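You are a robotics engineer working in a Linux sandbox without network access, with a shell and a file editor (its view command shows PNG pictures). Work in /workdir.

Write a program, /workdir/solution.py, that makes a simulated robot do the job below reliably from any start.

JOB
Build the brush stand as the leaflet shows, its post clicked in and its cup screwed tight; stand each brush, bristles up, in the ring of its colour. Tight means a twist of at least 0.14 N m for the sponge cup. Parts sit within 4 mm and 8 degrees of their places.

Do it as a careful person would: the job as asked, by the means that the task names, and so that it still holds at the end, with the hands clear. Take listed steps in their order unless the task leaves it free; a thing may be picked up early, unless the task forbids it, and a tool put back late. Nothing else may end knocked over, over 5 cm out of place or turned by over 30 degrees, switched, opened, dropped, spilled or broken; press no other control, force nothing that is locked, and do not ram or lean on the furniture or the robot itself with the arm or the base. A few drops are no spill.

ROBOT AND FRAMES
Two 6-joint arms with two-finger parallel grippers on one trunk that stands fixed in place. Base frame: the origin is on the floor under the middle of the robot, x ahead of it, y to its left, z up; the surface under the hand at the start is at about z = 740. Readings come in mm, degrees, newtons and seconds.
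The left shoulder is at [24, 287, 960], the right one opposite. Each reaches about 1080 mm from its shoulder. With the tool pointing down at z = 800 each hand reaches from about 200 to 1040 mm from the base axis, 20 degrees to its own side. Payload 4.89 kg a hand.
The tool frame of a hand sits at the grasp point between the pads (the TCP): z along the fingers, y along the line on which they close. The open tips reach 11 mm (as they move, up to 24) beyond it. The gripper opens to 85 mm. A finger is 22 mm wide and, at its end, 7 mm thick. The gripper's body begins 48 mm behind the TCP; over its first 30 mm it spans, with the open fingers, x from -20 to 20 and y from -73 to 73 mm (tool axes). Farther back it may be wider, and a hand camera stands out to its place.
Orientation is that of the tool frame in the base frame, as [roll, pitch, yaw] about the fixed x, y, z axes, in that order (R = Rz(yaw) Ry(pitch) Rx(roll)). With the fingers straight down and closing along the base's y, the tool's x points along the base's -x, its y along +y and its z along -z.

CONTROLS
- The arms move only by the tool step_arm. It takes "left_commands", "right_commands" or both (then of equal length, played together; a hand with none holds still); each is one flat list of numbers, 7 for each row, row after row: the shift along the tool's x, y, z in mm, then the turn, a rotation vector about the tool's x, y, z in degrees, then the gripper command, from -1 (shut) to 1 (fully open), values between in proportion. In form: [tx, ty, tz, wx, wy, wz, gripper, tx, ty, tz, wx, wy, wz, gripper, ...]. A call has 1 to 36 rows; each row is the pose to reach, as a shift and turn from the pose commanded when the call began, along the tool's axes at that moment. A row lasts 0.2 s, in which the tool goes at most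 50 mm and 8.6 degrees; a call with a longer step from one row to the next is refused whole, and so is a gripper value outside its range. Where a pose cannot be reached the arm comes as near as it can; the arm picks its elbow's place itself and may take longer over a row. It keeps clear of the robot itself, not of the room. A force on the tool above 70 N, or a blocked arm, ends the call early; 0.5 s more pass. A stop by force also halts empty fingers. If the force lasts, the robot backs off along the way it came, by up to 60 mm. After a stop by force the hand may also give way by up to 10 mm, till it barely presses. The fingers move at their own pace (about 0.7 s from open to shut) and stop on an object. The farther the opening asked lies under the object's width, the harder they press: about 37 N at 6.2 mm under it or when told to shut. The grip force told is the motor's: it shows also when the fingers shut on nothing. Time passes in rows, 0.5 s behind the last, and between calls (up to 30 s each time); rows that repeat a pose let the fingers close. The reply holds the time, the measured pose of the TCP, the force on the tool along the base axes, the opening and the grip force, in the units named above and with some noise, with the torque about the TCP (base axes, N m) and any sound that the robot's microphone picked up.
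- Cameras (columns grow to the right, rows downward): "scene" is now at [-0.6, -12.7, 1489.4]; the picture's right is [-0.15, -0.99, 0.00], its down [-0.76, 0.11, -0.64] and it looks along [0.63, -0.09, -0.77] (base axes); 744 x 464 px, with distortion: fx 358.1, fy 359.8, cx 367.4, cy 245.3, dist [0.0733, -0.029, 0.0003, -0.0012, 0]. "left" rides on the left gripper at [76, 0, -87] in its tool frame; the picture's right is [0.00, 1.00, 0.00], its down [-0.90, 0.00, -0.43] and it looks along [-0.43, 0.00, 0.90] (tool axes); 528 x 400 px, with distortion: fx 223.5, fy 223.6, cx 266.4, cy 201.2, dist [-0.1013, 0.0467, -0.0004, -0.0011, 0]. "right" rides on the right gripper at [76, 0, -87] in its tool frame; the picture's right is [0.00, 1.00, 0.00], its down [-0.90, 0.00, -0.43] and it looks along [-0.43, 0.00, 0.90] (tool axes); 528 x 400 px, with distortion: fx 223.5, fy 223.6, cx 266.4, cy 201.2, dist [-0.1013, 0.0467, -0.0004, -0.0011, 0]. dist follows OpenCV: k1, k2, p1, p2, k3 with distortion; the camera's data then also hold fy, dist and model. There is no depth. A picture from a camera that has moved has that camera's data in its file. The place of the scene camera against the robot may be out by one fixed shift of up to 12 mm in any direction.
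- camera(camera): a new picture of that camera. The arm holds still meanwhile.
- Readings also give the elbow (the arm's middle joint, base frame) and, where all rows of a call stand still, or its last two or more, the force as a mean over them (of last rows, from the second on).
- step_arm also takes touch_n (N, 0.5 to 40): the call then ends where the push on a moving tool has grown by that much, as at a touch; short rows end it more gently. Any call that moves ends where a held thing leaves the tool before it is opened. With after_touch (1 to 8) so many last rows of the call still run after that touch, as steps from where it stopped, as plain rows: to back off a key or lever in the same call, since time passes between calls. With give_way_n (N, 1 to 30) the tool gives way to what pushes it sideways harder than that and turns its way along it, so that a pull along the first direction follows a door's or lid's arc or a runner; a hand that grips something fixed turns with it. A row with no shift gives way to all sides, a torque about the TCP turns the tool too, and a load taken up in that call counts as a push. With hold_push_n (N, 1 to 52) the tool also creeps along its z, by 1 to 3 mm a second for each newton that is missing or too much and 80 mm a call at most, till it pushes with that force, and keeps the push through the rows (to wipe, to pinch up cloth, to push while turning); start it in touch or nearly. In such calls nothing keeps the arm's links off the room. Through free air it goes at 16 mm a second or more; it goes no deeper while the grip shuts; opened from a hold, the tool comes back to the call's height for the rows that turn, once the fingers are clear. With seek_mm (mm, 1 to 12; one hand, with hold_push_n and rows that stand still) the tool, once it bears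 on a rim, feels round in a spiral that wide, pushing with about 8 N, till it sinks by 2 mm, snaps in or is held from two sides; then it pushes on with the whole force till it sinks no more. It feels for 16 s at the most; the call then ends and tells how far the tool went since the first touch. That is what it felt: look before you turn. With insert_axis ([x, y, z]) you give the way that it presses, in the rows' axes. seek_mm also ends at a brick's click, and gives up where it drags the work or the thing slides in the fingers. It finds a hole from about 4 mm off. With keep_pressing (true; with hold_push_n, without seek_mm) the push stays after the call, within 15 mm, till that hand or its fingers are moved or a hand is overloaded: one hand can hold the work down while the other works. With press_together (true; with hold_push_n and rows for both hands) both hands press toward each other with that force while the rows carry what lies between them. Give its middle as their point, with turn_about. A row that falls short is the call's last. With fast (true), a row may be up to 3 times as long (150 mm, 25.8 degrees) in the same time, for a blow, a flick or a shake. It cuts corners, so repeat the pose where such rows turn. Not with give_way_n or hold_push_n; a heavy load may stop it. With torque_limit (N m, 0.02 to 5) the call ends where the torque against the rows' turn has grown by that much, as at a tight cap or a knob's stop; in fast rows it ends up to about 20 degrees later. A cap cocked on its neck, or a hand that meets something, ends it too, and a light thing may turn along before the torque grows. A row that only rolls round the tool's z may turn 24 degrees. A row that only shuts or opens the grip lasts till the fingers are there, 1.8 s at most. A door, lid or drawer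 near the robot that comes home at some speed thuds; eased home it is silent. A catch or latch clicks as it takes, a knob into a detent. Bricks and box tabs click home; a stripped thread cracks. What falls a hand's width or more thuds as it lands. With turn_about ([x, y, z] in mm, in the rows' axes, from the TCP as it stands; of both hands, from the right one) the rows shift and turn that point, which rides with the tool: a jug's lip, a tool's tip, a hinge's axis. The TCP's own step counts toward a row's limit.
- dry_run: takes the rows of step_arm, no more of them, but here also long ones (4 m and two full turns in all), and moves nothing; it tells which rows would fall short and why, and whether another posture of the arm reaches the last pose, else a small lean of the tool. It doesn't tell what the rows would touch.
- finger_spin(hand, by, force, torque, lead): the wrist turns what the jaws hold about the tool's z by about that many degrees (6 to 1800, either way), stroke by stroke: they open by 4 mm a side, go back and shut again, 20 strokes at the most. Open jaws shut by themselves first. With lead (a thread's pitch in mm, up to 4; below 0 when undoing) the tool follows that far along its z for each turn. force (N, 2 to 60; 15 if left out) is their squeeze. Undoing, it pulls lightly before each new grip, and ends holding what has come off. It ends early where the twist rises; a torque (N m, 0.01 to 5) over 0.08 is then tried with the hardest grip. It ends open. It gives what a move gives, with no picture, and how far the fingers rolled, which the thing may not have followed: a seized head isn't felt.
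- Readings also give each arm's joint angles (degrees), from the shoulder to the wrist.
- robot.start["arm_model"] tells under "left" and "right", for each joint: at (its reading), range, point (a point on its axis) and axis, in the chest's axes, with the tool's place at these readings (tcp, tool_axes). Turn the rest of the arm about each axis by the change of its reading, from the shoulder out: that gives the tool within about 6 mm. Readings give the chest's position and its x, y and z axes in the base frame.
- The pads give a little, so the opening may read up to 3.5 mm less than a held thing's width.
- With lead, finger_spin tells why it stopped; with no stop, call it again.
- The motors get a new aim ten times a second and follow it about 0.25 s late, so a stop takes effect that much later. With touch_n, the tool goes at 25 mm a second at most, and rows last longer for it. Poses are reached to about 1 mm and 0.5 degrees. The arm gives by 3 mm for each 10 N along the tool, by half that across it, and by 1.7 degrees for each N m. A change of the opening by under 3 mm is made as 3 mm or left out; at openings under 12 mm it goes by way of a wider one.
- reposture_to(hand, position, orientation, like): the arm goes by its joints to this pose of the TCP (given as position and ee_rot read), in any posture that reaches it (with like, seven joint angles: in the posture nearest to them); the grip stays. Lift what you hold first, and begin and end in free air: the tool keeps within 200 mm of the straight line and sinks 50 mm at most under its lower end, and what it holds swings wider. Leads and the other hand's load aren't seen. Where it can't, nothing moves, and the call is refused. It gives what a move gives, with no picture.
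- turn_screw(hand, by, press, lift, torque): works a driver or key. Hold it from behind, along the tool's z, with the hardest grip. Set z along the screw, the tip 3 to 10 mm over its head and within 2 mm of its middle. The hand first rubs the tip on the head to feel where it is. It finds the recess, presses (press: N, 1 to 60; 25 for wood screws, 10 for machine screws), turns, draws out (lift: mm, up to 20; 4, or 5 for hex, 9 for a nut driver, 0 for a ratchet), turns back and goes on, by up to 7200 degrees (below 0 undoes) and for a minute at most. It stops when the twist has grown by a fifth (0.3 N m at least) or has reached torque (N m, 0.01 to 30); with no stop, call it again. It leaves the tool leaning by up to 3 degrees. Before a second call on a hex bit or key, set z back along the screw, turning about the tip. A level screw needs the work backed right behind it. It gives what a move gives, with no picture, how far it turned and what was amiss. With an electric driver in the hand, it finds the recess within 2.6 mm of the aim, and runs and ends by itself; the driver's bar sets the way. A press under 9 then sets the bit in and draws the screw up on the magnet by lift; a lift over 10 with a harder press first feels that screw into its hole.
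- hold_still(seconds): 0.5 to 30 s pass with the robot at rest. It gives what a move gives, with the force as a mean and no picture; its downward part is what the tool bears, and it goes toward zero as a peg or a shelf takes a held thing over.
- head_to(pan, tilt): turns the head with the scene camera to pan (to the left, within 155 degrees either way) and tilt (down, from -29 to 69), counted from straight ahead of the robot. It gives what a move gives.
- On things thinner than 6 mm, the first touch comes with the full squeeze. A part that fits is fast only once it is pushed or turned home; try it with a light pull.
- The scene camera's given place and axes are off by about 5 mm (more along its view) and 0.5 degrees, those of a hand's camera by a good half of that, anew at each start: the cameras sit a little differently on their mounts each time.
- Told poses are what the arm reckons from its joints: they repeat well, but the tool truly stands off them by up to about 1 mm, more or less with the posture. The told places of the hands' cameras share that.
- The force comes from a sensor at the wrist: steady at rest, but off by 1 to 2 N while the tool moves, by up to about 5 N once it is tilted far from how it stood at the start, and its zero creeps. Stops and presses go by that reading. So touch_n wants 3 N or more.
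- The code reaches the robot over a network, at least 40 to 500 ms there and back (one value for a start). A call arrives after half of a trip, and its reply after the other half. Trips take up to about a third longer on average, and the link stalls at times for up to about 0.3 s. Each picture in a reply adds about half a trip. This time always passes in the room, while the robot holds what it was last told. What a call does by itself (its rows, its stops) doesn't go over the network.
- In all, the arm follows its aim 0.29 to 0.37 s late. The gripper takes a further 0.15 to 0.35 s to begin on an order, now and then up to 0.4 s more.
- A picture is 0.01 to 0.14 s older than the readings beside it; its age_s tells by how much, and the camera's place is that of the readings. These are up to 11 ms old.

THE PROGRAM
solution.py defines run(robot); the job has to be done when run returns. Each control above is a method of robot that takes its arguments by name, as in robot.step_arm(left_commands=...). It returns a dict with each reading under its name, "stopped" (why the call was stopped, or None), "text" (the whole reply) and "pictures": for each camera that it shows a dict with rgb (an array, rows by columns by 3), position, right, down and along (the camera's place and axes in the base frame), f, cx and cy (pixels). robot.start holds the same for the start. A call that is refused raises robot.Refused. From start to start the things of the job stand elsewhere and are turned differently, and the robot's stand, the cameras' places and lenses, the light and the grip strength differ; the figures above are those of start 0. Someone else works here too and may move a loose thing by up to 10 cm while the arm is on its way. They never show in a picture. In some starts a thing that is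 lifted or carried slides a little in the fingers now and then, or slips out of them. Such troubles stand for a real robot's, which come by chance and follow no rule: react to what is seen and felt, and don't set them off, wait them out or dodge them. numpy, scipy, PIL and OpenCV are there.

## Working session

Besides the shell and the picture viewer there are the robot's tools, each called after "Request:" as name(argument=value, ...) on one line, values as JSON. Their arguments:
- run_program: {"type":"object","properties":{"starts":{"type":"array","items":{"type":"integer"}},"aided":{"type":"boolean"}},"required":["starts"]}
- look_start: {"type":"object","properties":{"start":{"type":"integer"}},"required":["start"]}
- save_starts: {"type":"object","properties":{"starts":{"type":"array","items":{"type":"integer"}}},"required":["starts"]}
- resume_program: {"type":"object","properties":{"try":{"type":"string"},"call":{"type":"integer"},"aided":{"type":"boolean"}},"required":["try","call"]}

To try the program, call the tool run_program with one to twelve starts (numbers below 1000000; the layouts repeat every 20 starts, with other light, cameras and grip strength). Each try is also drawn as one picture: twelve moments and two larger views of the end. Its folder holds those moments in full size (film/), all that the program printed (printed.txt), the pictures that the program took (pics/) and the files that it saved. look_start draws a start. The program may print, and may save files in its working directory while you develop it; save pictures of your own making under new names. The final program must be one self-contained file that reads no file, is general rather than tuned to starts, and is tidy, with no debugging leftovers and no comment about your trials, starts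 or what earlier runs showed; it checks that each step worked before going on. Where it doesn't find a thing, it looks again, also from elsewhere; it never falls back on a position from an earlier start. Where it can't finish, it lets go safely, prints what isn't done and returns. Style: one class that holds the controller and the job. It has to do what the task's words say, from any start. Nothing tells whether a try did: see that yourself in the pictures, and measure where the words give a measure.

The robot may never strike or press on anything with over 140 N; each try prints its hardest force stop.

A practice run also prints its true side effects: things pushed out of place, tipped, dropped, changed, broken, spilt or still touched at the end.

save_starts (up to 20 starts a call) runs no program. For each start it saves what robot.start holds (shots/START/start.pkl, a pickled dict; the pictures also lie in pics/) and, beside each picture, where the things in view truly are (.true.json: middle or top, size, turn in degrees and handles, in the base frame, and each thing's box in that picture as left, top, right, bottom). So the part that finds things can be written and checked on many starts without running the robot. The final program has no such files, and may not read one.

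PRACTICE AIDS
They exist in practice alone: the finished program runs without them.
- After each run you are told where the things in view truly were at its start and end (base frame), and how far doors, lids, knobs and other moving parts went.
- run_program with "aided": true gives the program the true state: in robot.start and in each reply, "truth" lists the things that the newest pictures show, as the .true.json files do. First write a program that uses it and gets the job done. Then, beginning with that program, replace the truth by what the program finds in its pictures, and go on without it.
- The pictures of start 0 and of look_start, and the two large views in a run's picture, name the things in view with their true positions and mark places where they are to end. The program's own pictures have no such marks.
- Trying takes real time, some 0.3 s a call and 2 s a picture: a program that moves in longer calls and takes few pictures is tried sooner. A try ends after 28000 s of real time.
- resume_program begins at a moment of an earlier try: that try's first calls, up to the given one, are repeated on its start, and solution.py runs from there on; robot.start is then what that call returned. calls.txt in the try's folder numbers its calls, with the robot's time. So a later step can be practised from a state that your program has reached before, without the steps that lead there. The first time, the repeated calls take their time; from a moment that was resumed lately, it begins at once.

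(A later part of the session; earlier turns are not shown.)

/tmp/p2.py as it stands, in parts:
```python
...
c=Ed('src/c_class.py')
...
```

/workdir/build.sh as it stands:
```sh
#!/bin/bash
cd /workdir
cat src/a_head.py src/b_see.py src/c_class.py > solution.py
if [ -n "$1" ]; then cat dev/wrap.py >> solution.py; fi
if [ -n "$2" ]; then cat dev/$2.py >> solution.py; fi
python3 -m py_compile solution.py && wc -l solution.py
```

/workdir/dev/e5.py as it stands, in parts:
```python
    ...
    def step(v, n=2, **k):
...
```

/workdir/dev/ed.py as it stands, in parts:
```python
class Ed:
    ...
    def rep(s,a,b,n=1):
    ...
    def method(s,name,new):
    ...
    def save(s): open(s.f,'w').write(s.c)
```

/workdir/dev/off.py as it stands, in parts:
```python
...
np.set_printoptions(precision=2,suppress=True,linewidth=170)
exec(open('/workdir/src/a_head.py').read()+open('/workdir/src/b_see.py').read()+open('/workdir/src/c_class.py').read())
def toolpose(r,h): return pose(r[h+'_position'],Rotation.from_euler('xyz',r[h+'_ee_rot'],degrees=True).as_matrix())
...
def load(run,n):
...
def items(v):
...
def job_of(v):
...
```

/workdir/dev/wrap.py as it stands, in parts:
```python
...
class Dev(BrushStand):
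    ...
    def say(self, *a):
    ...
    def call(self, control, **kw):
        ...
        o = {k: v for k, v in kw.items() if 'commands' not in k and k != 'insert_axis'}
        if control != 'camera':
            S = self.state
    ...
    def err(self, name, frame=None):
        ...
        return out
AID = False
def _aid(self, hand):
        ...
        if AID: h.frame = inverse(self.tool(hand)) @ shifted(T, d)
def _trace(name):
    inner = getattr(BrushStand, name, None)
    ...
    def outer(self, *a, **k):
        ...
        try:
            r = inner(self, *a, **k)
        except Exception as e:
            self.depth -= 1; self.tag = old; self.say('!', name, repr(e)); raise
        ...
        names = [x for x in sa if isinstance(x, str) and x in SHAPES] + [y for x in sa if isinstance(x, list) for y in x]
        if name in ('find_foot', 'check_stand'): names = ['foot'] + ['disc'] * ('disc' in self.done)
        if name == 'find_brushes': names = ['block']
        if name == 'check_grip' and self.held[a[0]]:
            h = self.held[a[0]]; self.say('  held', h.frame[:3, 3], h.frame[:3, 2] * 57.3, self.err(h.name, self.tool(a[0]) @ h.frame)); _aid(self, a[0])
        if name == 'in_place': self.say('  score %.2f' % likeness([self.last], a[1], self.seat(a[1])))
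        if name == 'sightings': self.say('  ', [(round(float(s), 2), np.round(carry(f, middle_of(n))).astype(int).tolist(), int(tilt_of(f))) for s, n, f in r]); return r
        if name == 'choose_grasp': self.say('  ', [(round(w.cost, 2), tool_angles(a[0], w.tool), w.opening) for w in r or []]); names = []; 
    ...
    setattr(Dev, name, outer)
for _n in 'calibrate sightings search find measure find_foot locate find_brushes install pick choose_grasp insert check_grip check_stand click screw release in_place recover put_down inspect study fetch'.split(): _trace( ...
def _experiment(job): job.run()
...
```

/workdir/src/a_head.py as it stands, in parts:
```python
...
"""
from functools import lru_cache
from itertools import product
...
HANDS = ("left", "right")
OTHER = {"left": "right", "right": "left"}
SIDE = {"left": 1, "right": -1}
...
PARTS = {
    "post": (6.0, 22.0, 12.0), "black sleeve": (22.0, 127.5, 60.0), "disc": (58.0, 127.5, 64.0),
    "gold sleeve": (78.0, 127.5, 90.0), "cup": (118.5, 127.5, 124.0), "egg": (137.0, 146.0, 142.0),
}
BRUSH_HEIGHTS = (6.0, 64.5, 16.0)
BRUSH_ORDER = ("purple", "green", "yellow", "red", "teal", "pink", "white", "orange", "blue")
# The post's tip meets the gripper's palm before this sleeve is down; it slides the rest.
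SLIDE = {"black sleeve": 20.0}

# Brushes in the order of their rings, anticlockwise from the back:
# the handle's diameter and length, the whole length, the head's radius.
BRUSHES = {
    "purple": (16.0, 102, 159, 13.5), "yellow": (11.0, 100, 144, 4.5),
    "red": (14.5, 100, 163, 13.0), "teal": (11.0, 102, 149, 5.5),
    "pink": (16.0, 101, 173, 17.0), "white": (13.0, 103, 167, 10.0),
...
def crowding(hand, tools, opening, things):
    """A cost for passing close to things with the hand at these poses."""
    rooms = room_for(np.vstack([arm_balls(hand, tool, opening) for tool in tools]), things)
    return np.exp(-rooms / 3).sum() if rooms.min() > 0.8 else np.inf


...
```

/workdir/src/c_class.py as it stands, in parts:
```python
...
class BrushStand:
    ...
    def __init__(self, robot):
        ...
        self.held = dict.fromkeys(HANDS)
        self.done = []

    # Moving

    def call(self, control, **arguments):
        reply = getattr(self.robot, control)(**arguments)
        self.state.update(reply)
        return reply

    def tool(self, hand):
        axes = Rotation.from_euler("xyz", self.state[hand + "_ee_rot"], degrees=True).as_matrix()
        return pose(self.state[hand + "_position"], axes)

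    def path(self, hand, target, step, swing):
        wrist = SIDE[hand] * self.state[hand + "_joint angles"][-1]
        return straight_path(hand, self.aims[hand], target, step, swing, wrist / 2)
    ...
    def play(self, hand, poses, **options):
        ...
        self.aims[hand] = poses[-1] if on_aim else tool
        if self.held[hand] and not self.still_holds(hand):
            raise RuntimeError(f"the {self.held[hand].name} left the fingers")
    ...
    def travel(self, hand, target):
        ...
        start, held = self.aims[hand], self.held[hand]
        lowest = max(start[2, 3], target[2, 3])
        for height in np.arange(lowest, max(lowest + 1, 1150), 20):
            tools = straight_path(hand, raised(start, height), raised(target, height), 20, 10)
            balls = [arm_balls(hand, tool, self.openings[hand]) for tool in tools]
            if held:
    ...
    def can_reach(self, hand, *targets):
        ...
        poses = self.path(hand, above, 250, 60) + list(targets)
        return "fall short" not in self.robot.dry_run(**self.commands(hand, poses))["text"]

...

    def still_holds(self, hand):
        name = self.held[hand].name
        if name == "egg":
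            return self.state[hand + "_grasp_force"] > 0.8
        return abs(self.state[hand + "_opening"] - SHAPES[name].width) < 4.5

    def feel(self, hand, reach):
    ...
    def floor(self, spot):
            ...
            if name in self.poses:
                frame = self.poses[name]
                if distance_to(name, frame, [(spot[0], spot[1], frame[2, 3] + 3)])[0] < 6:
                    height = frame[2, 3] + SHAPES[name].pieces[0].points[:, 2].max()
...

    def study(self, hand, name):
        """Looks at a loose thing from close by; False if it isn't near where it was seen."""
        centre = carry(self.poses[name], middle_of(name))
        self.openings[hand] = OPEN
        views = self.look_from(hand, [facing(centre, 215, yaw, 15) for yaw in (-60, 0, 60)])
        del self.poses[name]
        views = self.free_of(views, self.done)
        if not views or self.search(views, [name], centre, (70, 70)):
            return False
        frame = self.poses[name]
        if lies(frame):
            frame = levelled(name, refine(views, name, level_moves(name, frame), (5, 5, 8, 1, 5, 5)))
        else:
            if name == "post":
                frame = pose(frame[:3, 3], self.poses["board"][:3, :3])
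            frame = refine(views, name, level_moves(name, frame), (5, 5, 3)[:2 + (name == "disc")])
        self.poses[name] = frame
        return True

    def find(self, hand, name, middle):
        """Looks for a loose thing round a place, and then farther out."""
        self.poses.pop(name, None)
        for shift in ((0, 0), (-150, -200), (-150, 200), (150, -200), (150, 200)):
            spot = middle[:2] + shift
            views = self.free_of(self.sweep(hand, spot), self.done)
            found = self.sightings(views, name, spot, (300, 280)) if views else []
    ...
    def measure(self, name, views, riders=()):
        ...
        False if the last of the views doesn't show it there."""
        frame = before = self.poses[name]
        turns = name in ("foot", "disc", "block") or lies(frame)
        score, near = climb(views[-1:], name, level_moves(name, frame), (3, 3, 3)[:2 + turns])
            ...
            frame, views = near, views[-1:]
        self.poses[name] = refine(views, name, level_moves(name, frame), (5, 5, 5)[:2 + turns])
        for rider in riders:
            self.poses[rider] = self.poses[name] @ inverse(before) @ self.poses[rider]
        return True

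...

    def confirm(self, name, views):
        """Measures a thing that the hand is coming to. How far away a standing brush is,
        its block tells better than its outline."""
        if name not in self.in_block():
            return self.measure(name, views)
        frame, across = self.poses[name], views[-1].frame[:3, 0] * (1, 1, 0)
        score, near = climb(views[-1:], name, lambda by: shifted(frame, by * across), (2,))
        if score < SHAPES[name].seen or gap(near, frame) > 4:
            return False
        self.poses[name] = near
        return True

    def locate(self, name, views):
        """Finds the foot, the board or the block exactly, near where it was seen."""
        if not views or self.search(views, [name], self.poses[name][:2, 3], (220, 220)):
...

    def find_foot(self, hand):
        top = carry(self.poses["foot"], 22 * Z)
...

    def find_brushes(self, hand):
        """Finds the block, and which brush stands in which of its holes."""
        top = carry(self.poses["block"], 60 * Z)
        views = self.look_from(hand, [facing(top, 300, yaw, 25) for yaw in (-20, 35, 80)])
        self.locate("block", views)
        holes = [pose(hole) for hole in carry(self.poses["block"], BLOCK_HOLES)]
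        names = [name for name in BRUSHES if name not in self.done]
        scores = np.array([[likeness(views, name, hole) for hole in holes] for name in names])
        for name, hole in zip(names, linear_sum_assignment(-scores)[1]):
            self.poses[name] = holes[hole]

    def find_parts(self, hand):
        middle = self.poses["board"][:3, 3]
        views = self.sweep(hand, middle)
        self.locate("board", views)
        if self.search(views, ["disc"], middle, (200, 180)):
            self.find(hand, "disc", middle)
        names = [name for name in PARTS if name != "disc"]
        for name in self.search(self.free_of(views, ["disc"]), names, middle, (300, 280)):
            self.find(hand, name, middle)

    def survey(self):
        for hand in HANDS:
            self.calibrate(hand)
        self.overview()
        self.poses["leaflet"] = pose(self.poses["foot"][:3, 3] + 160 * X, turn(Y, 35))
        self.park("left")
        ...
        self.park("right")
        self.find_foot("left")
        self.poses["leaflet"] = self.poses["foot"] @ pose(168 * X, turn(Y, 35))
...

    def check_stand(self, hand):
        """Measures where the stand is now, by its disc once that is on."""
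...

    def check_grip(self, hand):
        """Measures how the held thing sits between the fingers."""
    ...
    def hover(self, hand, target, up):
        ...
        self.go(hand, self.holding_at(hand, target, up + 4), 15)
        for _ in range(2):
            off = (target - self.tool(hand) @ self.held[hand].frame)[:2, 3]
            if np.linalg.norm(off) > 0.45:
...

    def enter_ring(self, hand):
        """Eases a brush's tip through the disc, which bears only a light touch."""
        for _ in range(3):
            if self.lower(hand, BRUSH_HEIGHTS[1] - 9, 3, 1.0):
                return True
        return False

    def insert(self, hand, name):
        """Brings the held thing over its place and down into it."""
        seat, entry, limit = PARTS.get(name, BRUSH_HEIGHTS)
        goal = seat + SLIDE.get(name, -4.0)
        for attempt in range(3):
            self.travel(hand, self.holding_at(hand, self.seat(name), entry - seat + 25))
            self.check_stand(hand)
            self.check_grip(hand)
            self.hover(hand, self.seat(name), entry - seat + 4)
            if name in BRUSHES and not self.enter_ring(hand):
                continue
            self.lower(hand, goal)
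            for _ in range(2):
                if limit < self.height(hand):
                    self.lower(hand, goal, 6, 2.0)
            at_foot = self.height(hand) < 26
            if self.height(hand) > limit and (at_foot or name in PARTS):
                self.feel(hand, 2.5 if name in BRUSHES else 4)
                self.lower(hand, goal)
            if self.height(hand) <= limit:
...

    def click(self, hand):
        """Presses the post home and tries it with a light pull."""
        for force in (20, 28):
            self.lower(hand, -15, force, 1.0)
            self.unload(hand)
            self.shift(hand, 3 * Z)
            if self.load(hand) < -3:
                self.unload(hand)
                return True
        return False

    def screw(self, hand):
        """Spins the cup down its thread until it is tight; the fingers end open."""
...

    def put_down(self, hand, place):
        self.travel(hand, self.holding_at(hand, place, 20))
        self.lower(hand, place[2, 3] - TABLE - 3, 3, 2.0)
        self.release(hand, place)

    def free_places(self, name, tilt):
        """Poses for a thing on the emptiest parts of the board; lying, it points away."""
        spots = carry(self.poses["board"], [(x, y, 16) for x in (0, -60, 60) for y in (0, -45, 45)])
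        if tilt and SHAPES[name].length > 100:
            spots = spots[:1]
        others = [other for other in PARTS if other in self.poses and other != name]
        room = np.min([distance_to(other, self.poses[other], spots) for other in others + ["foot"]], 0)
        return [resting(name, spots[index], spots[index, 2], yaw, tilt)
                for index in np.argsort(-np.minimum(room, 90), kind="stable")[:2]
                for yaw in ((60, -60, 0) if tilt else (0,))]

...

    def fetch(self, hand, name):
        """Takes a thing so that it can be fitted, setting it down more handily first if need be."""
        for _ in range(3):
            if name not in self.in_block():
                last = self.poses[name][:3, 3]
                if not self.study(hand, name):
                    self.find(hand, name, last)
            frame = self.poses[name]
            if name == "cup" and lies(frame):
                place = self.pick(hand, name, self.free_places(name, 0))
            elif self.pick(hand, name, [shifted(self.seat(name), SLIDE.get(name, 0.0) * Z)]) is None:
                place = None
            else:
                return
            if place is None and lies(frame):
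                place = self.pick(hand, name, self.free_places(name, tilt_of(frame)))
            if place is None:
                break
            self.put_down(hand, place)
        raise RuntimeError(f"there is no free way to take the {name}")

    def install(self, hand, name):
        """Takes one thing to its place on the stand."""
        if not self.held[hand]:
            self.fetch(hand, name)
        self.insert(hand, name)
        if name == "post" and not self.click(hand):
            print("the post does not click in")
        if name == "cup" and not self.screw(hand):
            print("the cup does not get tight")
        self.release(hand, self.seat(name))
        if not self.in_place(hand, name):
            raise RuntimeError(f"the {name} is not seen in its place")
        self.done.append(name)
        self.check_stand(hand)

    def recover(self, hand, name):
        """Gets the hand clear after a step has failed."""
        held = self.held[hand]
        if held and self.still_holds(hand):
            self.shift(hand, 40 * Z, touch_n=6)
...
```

```bash
cd /workdir && cat runs/*/log.txt | grep -o "heard: [a-z ,]*" | sort | uniq -c; for f in runs/0[12]*/log.txt; do grep -E "^ *[0-9.]+ +\['fingers rolled" $f | grep -o "rolled: [0-9]*" | cut -c9- | tr '\n' ' '; echo -n "| "; done; echo; grep -h SLID runs/*/log.txt; cat > dev/t14.py <<'E'
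exec(open('/workdir/dev/off.py').read())
from collections import defaultdict
P=defaultdict(list);N=defaultdict(list);FB=defaultdict(list)
for run in sorted(glob.glob('/workdir/runs/020*')):
    L=open(run+'/log.txt').read().split('\n'); run=run.split('/')[-1]
    vs=[]
    for i,l in enumerate(L):
        if '> in_place right' in l:
            v=load(run,int(L[i+1].split()[3])); j=job_of(v)
            for n in BRUSHES:
                (P if n in j.done or n==l.split()[-1] else N)[n].append(likeness([v],n,j.seat(n)))
    i=[k for k,l in enumerate(L) if '> find_brushes' in l][0]; k=[k for k,l in enumerate(L) if '< find_brushes' in l][0]
    vs=[load(run,int(l.split()[3])) for l in L[i:k] if '* view' in l]; po=load(run,int([l for l in L[k:] if '* view' in l][0].split()[3])).d['poses']
    for n in BRUSHES: FB[n].append((likeness(vs,n,po[n]),max(likeness(vs,n,po[m]) for m in BRUSHES if m!=n)))
for n in BRUSHES: print(n,np.percentile(P[n],(0,25,50)),np.percentile(N[n] or [0],(50,90,100)),'block',np.min(FB[n],0)[0].round(2),np.max(FB[n],0)[1].round(2))
E
python3 dev/t14.py
```

```text
      4 heard: pop
     20 heard: snap
      1 heard: thud, thud, thud
| | | | | | | | | | | | | | 720 691 | 720 691 | 720 691 | | | | 720 691 | 720 691 | 720 720 39 | 720 681 | | | 720 720 38 | 720 720 97 | | 720 720 29 | 720 720 38 | 720 720 0 | 720 691 | 720 691 | 
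 513.7      SLID egg tool axes [ 0.   0.2 -0.6] tilt 4
 474.5      SLID egg tool axes [ 0.4  0.6 -0.3] tilt 4
 213.2      SLID black sleeve tool axes [0.5 0.6 1.4] tilt 179
 341.6      SLID cup tool axes [ 1.2 -0.1  5. ] tilt 2
 525.3      SLID egg tool axes [-2.2  0.4 -1.7] tilt 3
 554.9      SLID egg tool axes [-2.3  0.8 -1. ] tilt 4
 932.6      SLID blue tool axes [-2.3  0.1 -3.7] tilt 0
purple [-0.08  0.21  0.3 ] [0. 0. 0.] block 0.31 0.25
yellow [-0.04  0.22  0.31] [0.04 0.06 0.09] block 0.39 0.17
red [-0.07 -0.    0.08] [-0.    0.02  0.02] block 0.21 0.28
teal [0.04 0.19 0.33] [-0.03  0.01  0.01] block 0.23 0.2
pink [0.02 0.09 0.15] [0.01 0.04 0.06] block 0.35 0.18
white [0.2  0.24 0.28] [-0.02  0.04  0.1 ] block 0.15 0.09
orange [0.35 0.35 0.36] [-0.03  0.    0.02] block 0.36 0.29
blue [0.41 0.42 0.43] [-0.03  0.04  0.09] block 0.31 0.22
green [-0.06  0.31  0.37] [0.08 0.11 0.11] block 0.16 0.2
```

```bash
cd /workdir && cp -r src src_020 && cat > /tmp/ed1.py <<'E'
import sys; sys.path.insert(0,'/workdir/dev')
from ed import Ed
e=Ed('src/c_class.py')
e.rep('''        self.done = []
''','''        self.done = []
        self.clues = {}
        self.screwed = 0.0
        self.post_popped = False
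''')
e.method('call','''
    def call(self, control, **arguments):
        try:
            reply = getattr(self.robot, control)(**arguments)
        except self.robot.Refused as refusal:
            raise RuntimeError(f"{control} was refused: {refusal}") from refusal
        self.state.update(reply)
        if re.search(r"heard:.*pop", reply["text"]) and "post" in self.done:
            self.post_popped = True
        return reply
''')
e.rep('''        lowest = max(start[2, 3], target[2, 3])
''','''        lowest = max(start[2, 3], target[2, 3])
        opening = min(OPEN, max(self.openings[hand], self.state[hand + "_opening"]))
''')
e.rep('arm_balls(hand, tool, self.openings[hand]) for tool in tools','arm_balls(hand, tool, opening) for tool in tools')
e.rep('self.robot.dry_run(**self.commands(hand, poses))','self.call("dry_run", **self.commands(hand, poses))')
e.method('still_holds','''
    def still_holds(self, hand):
        if self.held[hand].name == "egg":
            return self.state[hand + "_grasp_force"] > 0.8
        return self.state[hand + "_opening"] > 3
''')
e.method('study','''
    def study(self, hand, name):
        """Looks at a loose thing from close by; False if it isn't near where it was seen."""
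        centre = carry(self.poses[name], middle_of(name))
        self.openings[hand] = OPEN
        views = []
        for distance in (215, 300):
            if len(views) < 2:
                views += self.look_from(hand, [facing(centre, distance, yaw, 15)
                                               for yaw in (-60, 0, 60)])
        del self.poses[name]
        views = self.free_of(views, self.done)
        if not views or self.search(views, [name], centre, (70, 70)):
            return False
        frame = self.poses[name]
        if lies(frame):
            frame = refine(views, name, level_moves(name, frame), (5, 5, 8, 1, 5, 5))
            self.poses[name] = levelled(name, frame)
            return True
        if name == "post":
            frame = pose(frame[:3, 3], self.poses["board"][:3, :3])
        spread = (5, 5, 3) if name == "disc" else (5, 5)
        self.poses[name] = refine(views, name, level_moves(name, frame), spread)
        return True
''')
e.method('find','''
    def find(self, hand, name):
        """Looks for a loose thing round where it was last known to be, and then farther out."""
        self.poses.pop(name, None)
        middle = self.clues.get(name, self.poses["block" if name in BRUSHES else "board"])[:2, 3]
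        for shift in ((0, 0), (-150, -200), (-150, 200), (150, -200), (150, 200)):
            views = self.free_of(self.sweep(hand, middle + shift), self.done)
            found = self.sightings(views, name, middle + shift, (300, 280)) if views else []
            for _, _, self.poses[name] in found[:3]:
                if self.study(hand, name):
                    return True
        return False
''')
e.method('confirm','''
    def confirm(self, name, views):
        """Measures a thing that the hand is coming to. How far away a standing brush is,
        its block tells better than its outline."""
        if name not in self.in_block():
            return self.measure(name, views)
        view, frame = views[-1], self.poses[name]
        across = view.frame[:3, 0] * (1, 1, 0)
        score, near = climb([view], name, lambda by: shifted(frame, by * across), (2,))
        if score > SHAPES[name].seen and gap(near, frame) < 4:
            self.poses[name] = near
            return True
        return max(edge_share(view, name, shifted(frame, by * across)) for by in (-1, 0, 1)) > 0.33
''')
e.method('locate','''
    def locate(self, name, views, riders=()):
        """Finds a large thing exactly, near where it was, and moves along what stands in it."""
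        before = self.poses[name]
        middle = carry(before, middle_of(name))
        spots = patches(views, name, 0, middle[2], middle, (220, 220)) if views else []
        score, frame = max((fit_resting(views, name, spot, before[2, 3]) for spot in spots),
                           key=lambda fit: fit[0], default=(0, None))
        if score < SHAPES[name].seen:
            raise RuntimeError(f"the {name} was not found")
        self.settle(name, refine(views, name, level_moves(name, frame), (5, 5, 5)), riders)

    def settle(self, name, frame, riders):
        for rider in riders:
            self.poses[rider] = frame @ inverse(self.poses[name]) @ self.poses[rider]
        self.poses[name] = frame
''')
e.rep('''        frame = before = self.poses[name]
        turns''','''        frame = self.poses[name]
        turns''')
e.rep('''        self.poses[name] = refine(views, name, level_moves(name, frame), (5, 5, 5)[:2 + turns])
        for rider in riders:
            self.poses[rider] = self.poses[name] @ inverse(before) @ self.poses[rider]
''','''        frame = refine(views, name, level_moves(name, frame), (5, 5, 5)[:2 + turns])
        self.settle(name, frame, riders)
''')
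e.rep('name in ("foot", "disc", "block") or lies(frame)','name in ("foot", "disc") or lies(frame)')
e.method('find_foot','''
    def stand(self):
        """The part by which the stand is measured, and its other parts so far."""
        name = "disc" if "disc" in self.done else "foot"
        return name, [other for other in ["foot"] + self.done if other != name]

    def find_stand(self, hand):
        name, riders = self.stand()
        top = carry(self.poses[name], 22 * Z)
        views = self.look_from(hand, [facing(top, 290, SIDE[hand] * yaw, 10) for yaw in (-40, 20)])
        self.locate(name, self.free_of(views, []), riders)

    def follow_stand(self, view):
        """Measures where the stand is now; False if it isn't about where it was."""
        name, riders = self.stand()
        return self.measure(name, self.free_of([view], set(riders) - {"foot"}), riders)
''')
e.method('find_brushes','''
    def find_brushes(self, hand):
        """Finds the block, and which brush stands in which hole; gives how well each is seen."""
        top = carry(self.poses["block"], 60 * Z)
        views = self.look_from(hand, [facing(top, 300, yaw, 25) for yaw in (-20, 35, 80)])
        self.locate("block", views)
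        holes = [pose(hole) for hole in carry(self.poses["block"], BLOCK_HOLES)]
        names = [name for name in BRUSHES if name not in self.done]
        scores = np.array([[likeness(views, name, hole) for hole in holes] for name in names])
        rows, chosen = linear_sum_assignment(-scores)
        self.poses.update({name: holes[hole] for name, hole in zip(names, chosen)})
        return dict(zip(names, scores[rows, chosen]))
''')
e.method('find_parts','''
    def find_parts(self, hand):
        """Finds the board, and the loose parts on it and round it."""
        middle = self.poses["board"][:3, 3]
        views = self.sweep(hand, middle)
        self.locate("board", views)
        names = [name for name in PARTS if name not in self.done]
        for name in names:
            self.poses.pop(name, None)
        if "disc" in names:
            names.remove("disc")
            self.search(views, ["disc"], middle, (300, 280))
        self.search(self.free_of(views, {"disc", *self.done} & set(self.poses)), names, middle,
                    (300, 280))
''')
e.rep('self.find_foot("left")','self.find_stand("left")')
e.method('check_stand','''
    def check_stand(self, hand, view):
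        """Measures the stand under a held thing. The disc hides it from that hand's camera,
        and the other hand's tells only if it has moved a good way."""
        hidden, before = self.held[hand].name == "disc", dict(self.poses)
        if not self.follow_stand(self.look(OTHER[hand]) if hidden else view):
            raise RuntimeError("the stand is not where it was")
        if hidden and gap(before["foot"], self.poses["foot"]) < 6:
            self.poses = before
''')
e.method('check_grip','''
    def check_grip(self, hand, view, least):
        """Measures how the held thing sits between the fingers, and heeds a slide over `least`."""
        held, tool = self.held[hand], self.tool(hand)
        place = grip_moves(held.name, tool, held.frame)
        if SHAPES[held.name].length > 100:
            frame = fit_long(view, held.name, place, (held.last_view, held.origin))
        else:
            frame = refine([view], held.name, place, (4, 4, 1.5, 0.3), (12, 7, 4, 2.5, 2))
        if gap(frame, tool @ held.frame) > least:
            held.frame = inverse(tool) @ frame

    def unseen(self, hand, names, view):
        """Those things that are not seen in their places, in a view or else from round about."""
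        views, centre = [view], carry(self.poses["foot"], 90 * Z)
        for yaw in (80, 20, 130, -40, None):
            names = [name for name in names
                     if likeness(views, name, self.seat(name)) < SHAPES[name].seen]
            if not names or yaw is None:
                return names
            views = self.look_from(hand, [facing(centre, 290, -SIDE[hand] * yaw, 40)])
''')
e.method('pick','''
    def take(self, hand, name, targets):
        """Grips a thing, looking at it on the way in; gives the target that the grip suits."""
        ways = self.choose_grasp(hand, name, targets)
        if not ways:
            return None
        take, put = ways
        self.clues[name] = self.poses[name] = take.tool @ inverse(take.grasp)
        self.openings[hand] = take.opening
        self.travel(hand, backed_off(take.tool, READY))
        views = []
        for back in (30, 0, None):
            views.append(self.look(hand))
            if not self.confirm(name, views) or gap(self.poses[name] @ take.grasp, take.tool) > 7:
                raise RuntimeError(f"the {name} is not where it was")
            tool = self.poses[name] @ take.grasp
            if back is not None and not self.move(hand, backed_off(tool, back), 8, touch_n=5):
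                raise RuntimeError(f"something is in the way to the {name}")
        origin = self.poses.pop(name)
        self.held[hand] = SimpleNamespace(
            name=name, frame=between_pads(name, inverse(self.tool(hand)) @ origin), origin=origin,
            last_view=views[-1], spin=pose(axes=turn(Z, put.yaw - take.yaw)), opening=put.opening)
        self.grip(hand, 31 if name == "egg" else 0)
        if name != "egg" and abs(self.state[hand + "_opening"] - SHAPES[name].width) > 4.5:
            self.release(hand, origin)
            raise RuntimeError(f"the {name} is not gripped as meant")
        return put.tool @ inverse(put.grasp)

    def lift(self, hand, by):
        """Raises the held thing; if it is caught, lets go of it where it is."""
        start, held = self.aims[hand], self.held[hand]
        if not self.shift(hand, by * Z, touch_n=6):
            self.go(hand, start, 5)
            self.release(hand, start @ held.frame)
            raise RuntimeError(f"the {held.name} does not come up")
''')
e.method('enter_ring','''
    def enter_ring(self, hand):
        """Eases a brush's tip through the disc, which bears only a light touch."""
        return any(self.lower(hand, BRUSH_HEIGHTS[1] - 9, 3, 1.0) for _ in range(2))

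    def sink(self, hand, name):
        """Lowers the held thing into its place, feeling for the way if it stops early."""
        seat, _, limit = PARTS.get(name, BRUSH_HEIGHTS)
        goal = seat + SLIDE.get(name, -4.0)
        self.lower(hand, goal)
        for _ in range(2):
            if self.height(hand) > limit:
                self.lower(hand, goal, 6, 2.0)
        if self.height(hand) > limit and (name in PARTS or self.height(hand) < 28):
            self.feel(hand, 4 if name in PARTS else 2.5)
            self.lower(hand, goal)
        return self.height(hand) <= limit
''')
e.method('insert','''
    def insert(self, hand, name):
        """Brings the held thing over its place and down into it."""
        seat, entry, _ = PARTS.get(name, BRUSH_HEIGHTS)
        for attempt, aside in enumerate((0, 0, 2.2, -2.2)):
            self.travel(hand, self.holding_at(hand, self.seat(name), entry - seat + 25))
            view = self.look(hand)
            self.check_grip(hand, view, 0 if attempt else 2.5)
            self.check_stand(hand, view)
            target = shifted(self.seat(name), aside * np.cross(self.aims[hand][:3, 1], Z))
            self.hover(hand, target, entry - seat + 4)
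            if (name in PARTS or self.enter_ring(hand)) and self.sink(hand, name):
                return
            self.unload(hand)
            self.lift(hand, entry + 12 - self.height(hand))
            if self.post_popped:
                break
        raise RuntimeError(f"the {name} does not go in")
''')
e.method('click','''
    def click(self, hand):
        """Presses the post home and tries it with a light pull."""
        for force in (20, 28):
            self.shift(hand, -22 * Z, 1.0, touch_n=force)
            self.unload(hand)
            self.shift(hand, 3 * Z)
            if self.load(hand) < -3:
                self.unload(hand)
                return
        raise RuntimeError("the post does not click in")
''')
e.method('screw','''
    def spin(self, hand, by, **options):
        """Turns the held thing along its thread; tells whether it has come to a firm stop."""
        reply = self.call("finger_spin", hand=hand, by=by, lead=np.copysign(PITCH, by), **options)
        self.aims[hand] = self.tool(hand)
        self.screwed += np.copysign(reply["fingers rolled"], by)
        return "rose to the torque" in (reply["stopped"] or "")

    def screw(self, hand):
        """Spins the cup down until it is tight. If that is too early, it sits askew."""
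        stops = any(self.spin(hand, 720, torque=TIGHT) for _ in range(4))
        if stops and self.screwed > 720:
            return
        if stops:
            self.spin(hand, -self.screwed - 180)
        self.screwed = 0.0
        self.grip(hand, 0)
        raise RuntimeError("the cup does not get tight")
''')
e.method('put_down','''
    def put_down(self, hand, place):
        """Sets the held thing down at a place away from the stand."""
        self.travel(hand, self.holding_at(hand, place, 45))
        self.lower(hand, place[2, 3] - TABLE - 3, 3, 2.0)
        if self.height(hand) > place[2, 3] - TABLE + 8 and not lies(place):
            self.feel(hand, 4)
            self.lower(hand, place[2, 3] - TABLE - 3, 3, 2.0)
        self.release(hand, place)

    def put_back(self, hand):
        self.lift(hand, 16)
        self.held[hand].spin = pose()
        self.put_down(hand, self.held[hand].origin)
''')
e.method('in_place','')
i=e.c.index('    def fetch(')
e.c=e.c[:i]+'''    def fetch(self, hand, name):
        """Takes a thing so that it can be fitted, setting it down more handily first if need be."""
        for _ in range(3):
            if name not in self.in_block():
                if not (name in self.poses and self.study(hand, name) or self.find(hand, name)):
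                    raise RuntimeError(f"the {name} was not found")
            frame, place = self.poses[name], None
            if name == "cup" and lies(frame):
                place = self.take(hand, name, self.free_places(name, 0))
            else:
                self.take(hand, name, [shifted(self.seat(name), SLIDE.get(name, 0.0) * Z)])
            if not self.held[hand] and lies(frame):
                place = self.take(hand, name, self.free_places(name, tilt_of(frame)))
            if not self.held[hand]:
                break
            self.lift(hand, 16)
            if place is None:
                return
            self.put_down(hand, place)
        raise RuntimeError(f"there is no free way to take the {name}")

    # The job

    def is_seated(self, name, frame):
        """Whether a thing that is let go at a pose ends in its place."""
        seat, entry = self.seat(name), PARTS.get(name, BRUSH_HEIGHTS)[1]
        return gap(raised(frame, seat[2, 3]), seat) < 6 and frame[2, 3] < TABLE + entry

    def install(self, hand, name):
        """Gets one thing into its place on the stand, from wherever it is now."""
        fasten = {"post": self.click, "cup": self.screw}.get(name)
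        if self.held[hand]:
            self.insert(hand, name)
        elif name not in self.poses or not self.is_seated(name, self.poses[name]):
            self.fetch(hand, name)
            self.insert(hand, name)
        elif fasten and self.take(hand, name, [self.seat(name)]) is None:
            raise RuntimeError(f"there is no free way to the {name}")
        if self.held[hand]:
            if fasten:
                fasten(hand)
            self.release(hand, self.seat(name))
        self.done.append(name)
        view = self.look(hand)
        self.follow_stand(view)
        if self.unseen(hand, [name], view):
            self.miss(name)
            raise RuntimeError(f"the {name} is not seen in its place")

    def miss(self, name):
        self.done.remove(name)
        self.clues[name] = self.poses.pop(name)

    def get_clear(self, hand):
        """Takes a hand away from where a step has failed, and notes what it has lost."""
        held = self.held[hand]
        if held and self.still_holds(hand):
            self.unload(hand)
            self.lift(hand, 16)
        elif held:
            self.held[hand], self.clues[held.name] = None, self.tool(hand) @ held.frame
            if self.is_seated(held.name, self.clues[held.name]):
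                self.poses[held.name] = self.seat(held.name)
            self.shift(hand, 60 * Z, 30)
        else:
            self.move(hand, backed_off(self.aims[hand], READY), 20)
        self.park(hand)
        if not self.held[hand]:
            self.grip(hand, OPEN)

    def press_home(self, hand):
        """Clicks the post in again, by the cup on its top."""
        if self.take(hand, "cup", [self.seat("cup")]) is None:
            raise RuntimeError("there is no free way to the cup")
        self.click(hand)
        self.release(hand, self.seat("cup"))
        self.post_popped = False

    def recover(self, hand, name):
        """Gets the hand clear after a step has failed, and looks at everything anew."""
        self.get_clear(hand)
        self.find_stand(OTHER[hand])
        if self.post_popped and "cup" in self.done:
            self.press_home(OTHER[hand])
        self.park(OTHER[hand])
        if self.held[hand] or name in self.poses and self.is_seated(name, self.poses[name]):
            return
        if name in PARTS:
            self.find_parts(hand)
        elif self.find_brushes(hand)[name] < 0.3:
            hole = self.poses[name]
            if not self.find(hand, name):
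                self.poses[name] = hole

    def persist(self, hand, name):
        """Tries a step until it works; a grip that has failed twice is given up for a new one."""
        for attempt in range(6):
            try:
                if attempt in (2, 4) and self.held[hand] and self.still_holds(hand):
                    self.put_back(hand)
                if attempt:
                    self.recover(hand, name)
                return self.install(hand, name)
            except RuntimeError as trouble:
                print(f"Trouble: {trouble}.")
        raise RuntimeError(f"the {name} could not be put in its place")

    def build(self):
        """Follows the leaflet, and then makes sure that nothing loose has gone from the stand."""
        for _ in range(2):
            for hand, names in (("left", PARTS), ("right", BRUSH_ORDER)):
                for name in names:
                    if name not in self.done:
                        self.persist(hand, name)
                self.park(hand)
            for name in self.unseen("right", ["egg", *BRUSHES], self.look("left")):
                self.miss(name)
            self.park("right")

    def let_go(self, hand):
        """Frees a hand and takes it out of the way."""
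        try:
            if self.held[hand] and self.still_holds(hand):
                self.put_back(hand)
            self.get_clear(hand)
        except RuntimeError:
            if self.held[hand] and self.still_holds(hand):
                self.lower(hand, 0, 3, 2.0)
                self.release(hand, self.tool(hand) @ self.held[hand].frame)

    def run(self):
        try:
            self.survey()
            self.build()
        except (RuntimeError, ValueError) as trouble:
            print(f"Stopped: {trouble}.")
            for hand in HANDS if self.clues else ():
                with suppress(RuntimeError):
                    self.let_go(hand)
        missing = [name for name in (*PARTS, *BRUSH_ORDER) if name not in self.done]
        if missing:
            print(f"Not in place: {', '.join(missing)}.")
        if self.post_popped:
            print("The post is no longer clicked in.")
        if not missing and not self.post_popped:
            print("The stand is built and every brush stands in its ring.")


def run(robot):
    BrushStand(robot).run()
'''
e.rep('''        for _ in range(2):
            for hand, names in (("left", PARTS), ("right", BRUSH_ORDER)):''','''        for _ in range(2):
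            for hand, names in (("left", PARTS), ("right", BRUSH_ORDER)):''')
e.rep('''            for name in self.unseen("right", ["egg", *BRUSHES], self.look("left")):
                self.miss(name)
            self.park("right")
''','''            missing = self.unseen("right", ["egg", *BRUSHES], self.look("left"))
            self.park("right")
            if not missing:
                return
            for name in missing:
                self.miss(name)
''')
e.save()
a=Ed('src/a_head.py')
a.rep('from functools import lru_cache','import re\nfrom contextlib import suppress\nfrom functools import lru_cache')
a.rep('"post": (6.0, 22.0, 12.0)','"post": (6.0, 22.0, 15.0)').rep('(58.0, 127.5, 64.0)','(58.0, 127.5, 66.0)').rep('127.5, 124.0)','127.5, 124.5)')
a.rep('''SLIDE = {"black sleeve": 20.0}
''','''SLIDE = {"black sleeve": 20.0}
# The pitch of the cup's thread, and the twist in N m that leaves it safely tight.
PITCH, TIGHT = 0.8, 0.2
''')
a.save()
E
python3 /tmp/ed1.py; grep -n "fingers rolled" runs/006*/printed.txt runs/006*/calls.txt 2>/dev/null | head -5; python3 - <<'E'
import pickle,glob
f=sorted(glob.glob('/workdir/runs/020_start111/v/*.pkl'))[-1]
d=pickle.load(open(f,'rb')); print({k:v for k,v in d['read'].items() if k!='truth'})
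E
```

```text
{'stopped': None, 't': 798.6, 'left_position': [640.7, 351.1, 1019.6], 'left_ee_rot': [180.0, 25.0, 95.3], 'left_contact_force': [-2.5, -0.1, 0.2], 'left_moment': [0.02, -0.29, 0.1], 'left_opening': 63.7, 'left_grasp_force': 0.0, 'left_joint angles': [-16.8, 11.7, 0.0, 97.3, 103.7, 65.5, -102.7], 'left_elbow': [145.2, 438.1, 1376.2], 'right_position': [684.8, -167.4, 887.0], 'right_ee_rot': [179.4, 45.2, -90.6], 'right_contact_force': [0.4, 0.2, -1.0], 'right_moment': [0.07, 0.1, 0.0], 'right_opening': 25.9, 'right_grasp_force': 0.1, 'right_joint angles': [-4.9, 31.2, 0.0, 99.7, 125.9, 45.1, -96.6], 'right_elbow': [280.3, -431.9, 1323.1], 'chest position': [0.1, -0.1, 960.0], 'chest axes': [[1.0, 0.0, 0.0], [0.0, 1.0, 0.0], [0.0, 0.0, 1.0]], 'head pan, tilt': [1.4, 47.1], "left joints allow a turn about the tool's z of": [70.0, -270.0], "right joints allow a turn about the tool's z of": [270.0, -70.0], 'taken': '', 'left_mean force': [-2.66, -0.02, 0.5], 'right_mean force': [0.61, -0.05, -0.28], 'stopped in row 8 (left hand)': "the force on the tool changed by as much as was asked; the commanded pose now lies on the row's line, as far along as the tool got", 'heard': 'snap', 'stopped in row 11 (left hand)': "the force on the tool changed by as much as was asked; the commanded pose now lies on the row's line, as far along as the tool got", 'stopped in row 18 (left hand)': "the force on the tool changed by as much as was asked; the commanded pose now lies on the row's line, as far along as the tool got", 'stopped in row 7 (left hand)': "the force on the tool changed by as much as was asked; the commanded pose now lies on the row's line, as far along as the tool got", 'stopped in row 21 (left hand)': "the force on the tool changed by as much as was asked; the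 commanded pose now lies on the row's line, as far along as the tool got", 'stopped in row 6 (left hand)': "the force on the tool changed by as much as was asked; the commanded pose now lies on the row's line, as far along as the tool got", 'fingers rolled': 0.0, 'strokes': 2, 'stopped in row 10 (right hand)': "the force on the tool changed by as much as was asked; the commanded pose now lies on the row's line, as far along as the tool got", 'stopped in row 11 (right hand)': "the force on the tool changed by as much as was asked; the commanded pose now lies on the row's line, as far along as the tool got", 'stopped in row 13 (right hand)': "the force on the tool changed by as much as was asked; the commanded pose now lies on the row's line, as far along as the tool got", 'stopped in row 9 (right hand)': "the force on the tool changed by as much as was asked; the commanded pose now lies on the row's line, as far along as the tool got"}
```

```bash
cd /workdir && cat > /tmp/ed2.py <<'E'
import sys; sys.path.insert(0,'/workdir/dev')
from ed import Ed
e=Ed('src/c_class.py')
e.rep('''re.search(r"heard:.*pop", reply["text"]) and''','''"pop" in str(reply.get("heard")) and''')
e.rep('''        self.click(hand)
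        self.release(hand, self.seat("cup"))
        self.post_popped = False
''','''        try:
            self.click(hand)
            self.post_popped = False
        finally:
            self.release(hand, self.seat("cup"))
''')
e.rep('''                if attempt:
                    self.recover''','''                if attempt or self.post_popped:
                    self.recover''')
e.save()
Ed('src/a_head.py').rep('import re\n','').save()
w=Ed('dev/wrap.py')
w.rep("if control != 'camera':","if control not in ('camera', 'dry_run'):")
w.rep("('find_foot', 'check_stand')","('find_stand', 'check_stand')")
w.rep("""        if name == 'in_place': self.say('  score %.2f' % likeness([self.last], a[1], self.seat(a[1])))
""","""        if name == 'unseen': self.say('  score', [(n, round(float(likeness([a[2]], n, self.seat(n))), 2)) for n in a[1]]); names = []
        if name == 'find_brushes': self.say('  ', {k: round(float(v), 2) for k, v in r.items()})
""")
w.rep("measure find_foot locate find_brushes install pick choose_grasp insert check_grip check_stand click screw release in_place recover put_down inspect study fetch","measure find_stand locate find_brushes find_parts install take choose_grasp insert check_grip check_stand click screw release unseen recover put_down put_back press_home let_go study fetch")
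w.rep("""        try:
            r = inner(self, *a, **k)""","""        h0 = name == 'check_grip' and self.held[a[0]].frame
        try:
            r = inner(self, *a, **k)""")
w.rep("""; _aid(self, a[0])""","""
            if gap(h0, h.frame) > 0: self.say('  CORRECTED', h.name, (self.tool(a[0]) @ (h.frame - h0))[:3, 3], 'turn %.1f' % angle_between(h0, h.frame), 'was', self.err(h.name, self.tool(a[0]) @ h0).split('|')[-1])""")
i=w.c.index('AID = False'); j=w.c.index('def _trace'); w.c=w.c[:i]+w.c[j:]
w.save()
E
python3 /tmp/ed2.py; cat > dev/sum.sh <<'E'
#!/bin/bash
# sum.sh RUN : one compact line per start
for d in /workdir/runs/$1_start*; do echo -n "${d##*start}: "; grep -E "held \[|CORRECTED|! install|! recover|! put_back|heard|'seek_mm'" $d/log.txt | sed -e 's/  */ /g' -e 's/^ *\([0-9]*\)\.[0-9] held \[[^]]*\] \[[^]]*\] \([a-z]*\)[a-z ]*\[.*| err \[ *\([^]]*\)\] yaw.*tilt \([0-9]*\).*/\2(\3 t\4)/' -e 's/\. [a-z]* .*heard:/HEARD/' -e 's/\. step.*seek_mm.*/SEEK/' -e 's/! install RuntimeError//' -e 's/ t0)/)/' -e 's/ yaw [-0-9.]* tilt/ t/' | grep -v "HEARD snap" | awk -F'[( )]' '/^[a-z]*\(/{if (($2*$2+$3*$3+$4*$4)<6.3 && ($1=="egg" || $5!~/t[2-9]$|t[0-9][0-9]$/)) next} {print}' | cut -c1-100 | tr '\n' ';'; echo; done
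E
./build.sh dev; awk 'length>100{print FILENAME": "FNR}' src/*.py
```

```text
1570 solution.py
src/a_head.py: 224
src/b_see.py: 167
src/c_class.py: 313
src/c_class.py: 420
src/c_class.py: 431
src/c_class.py: 590
```

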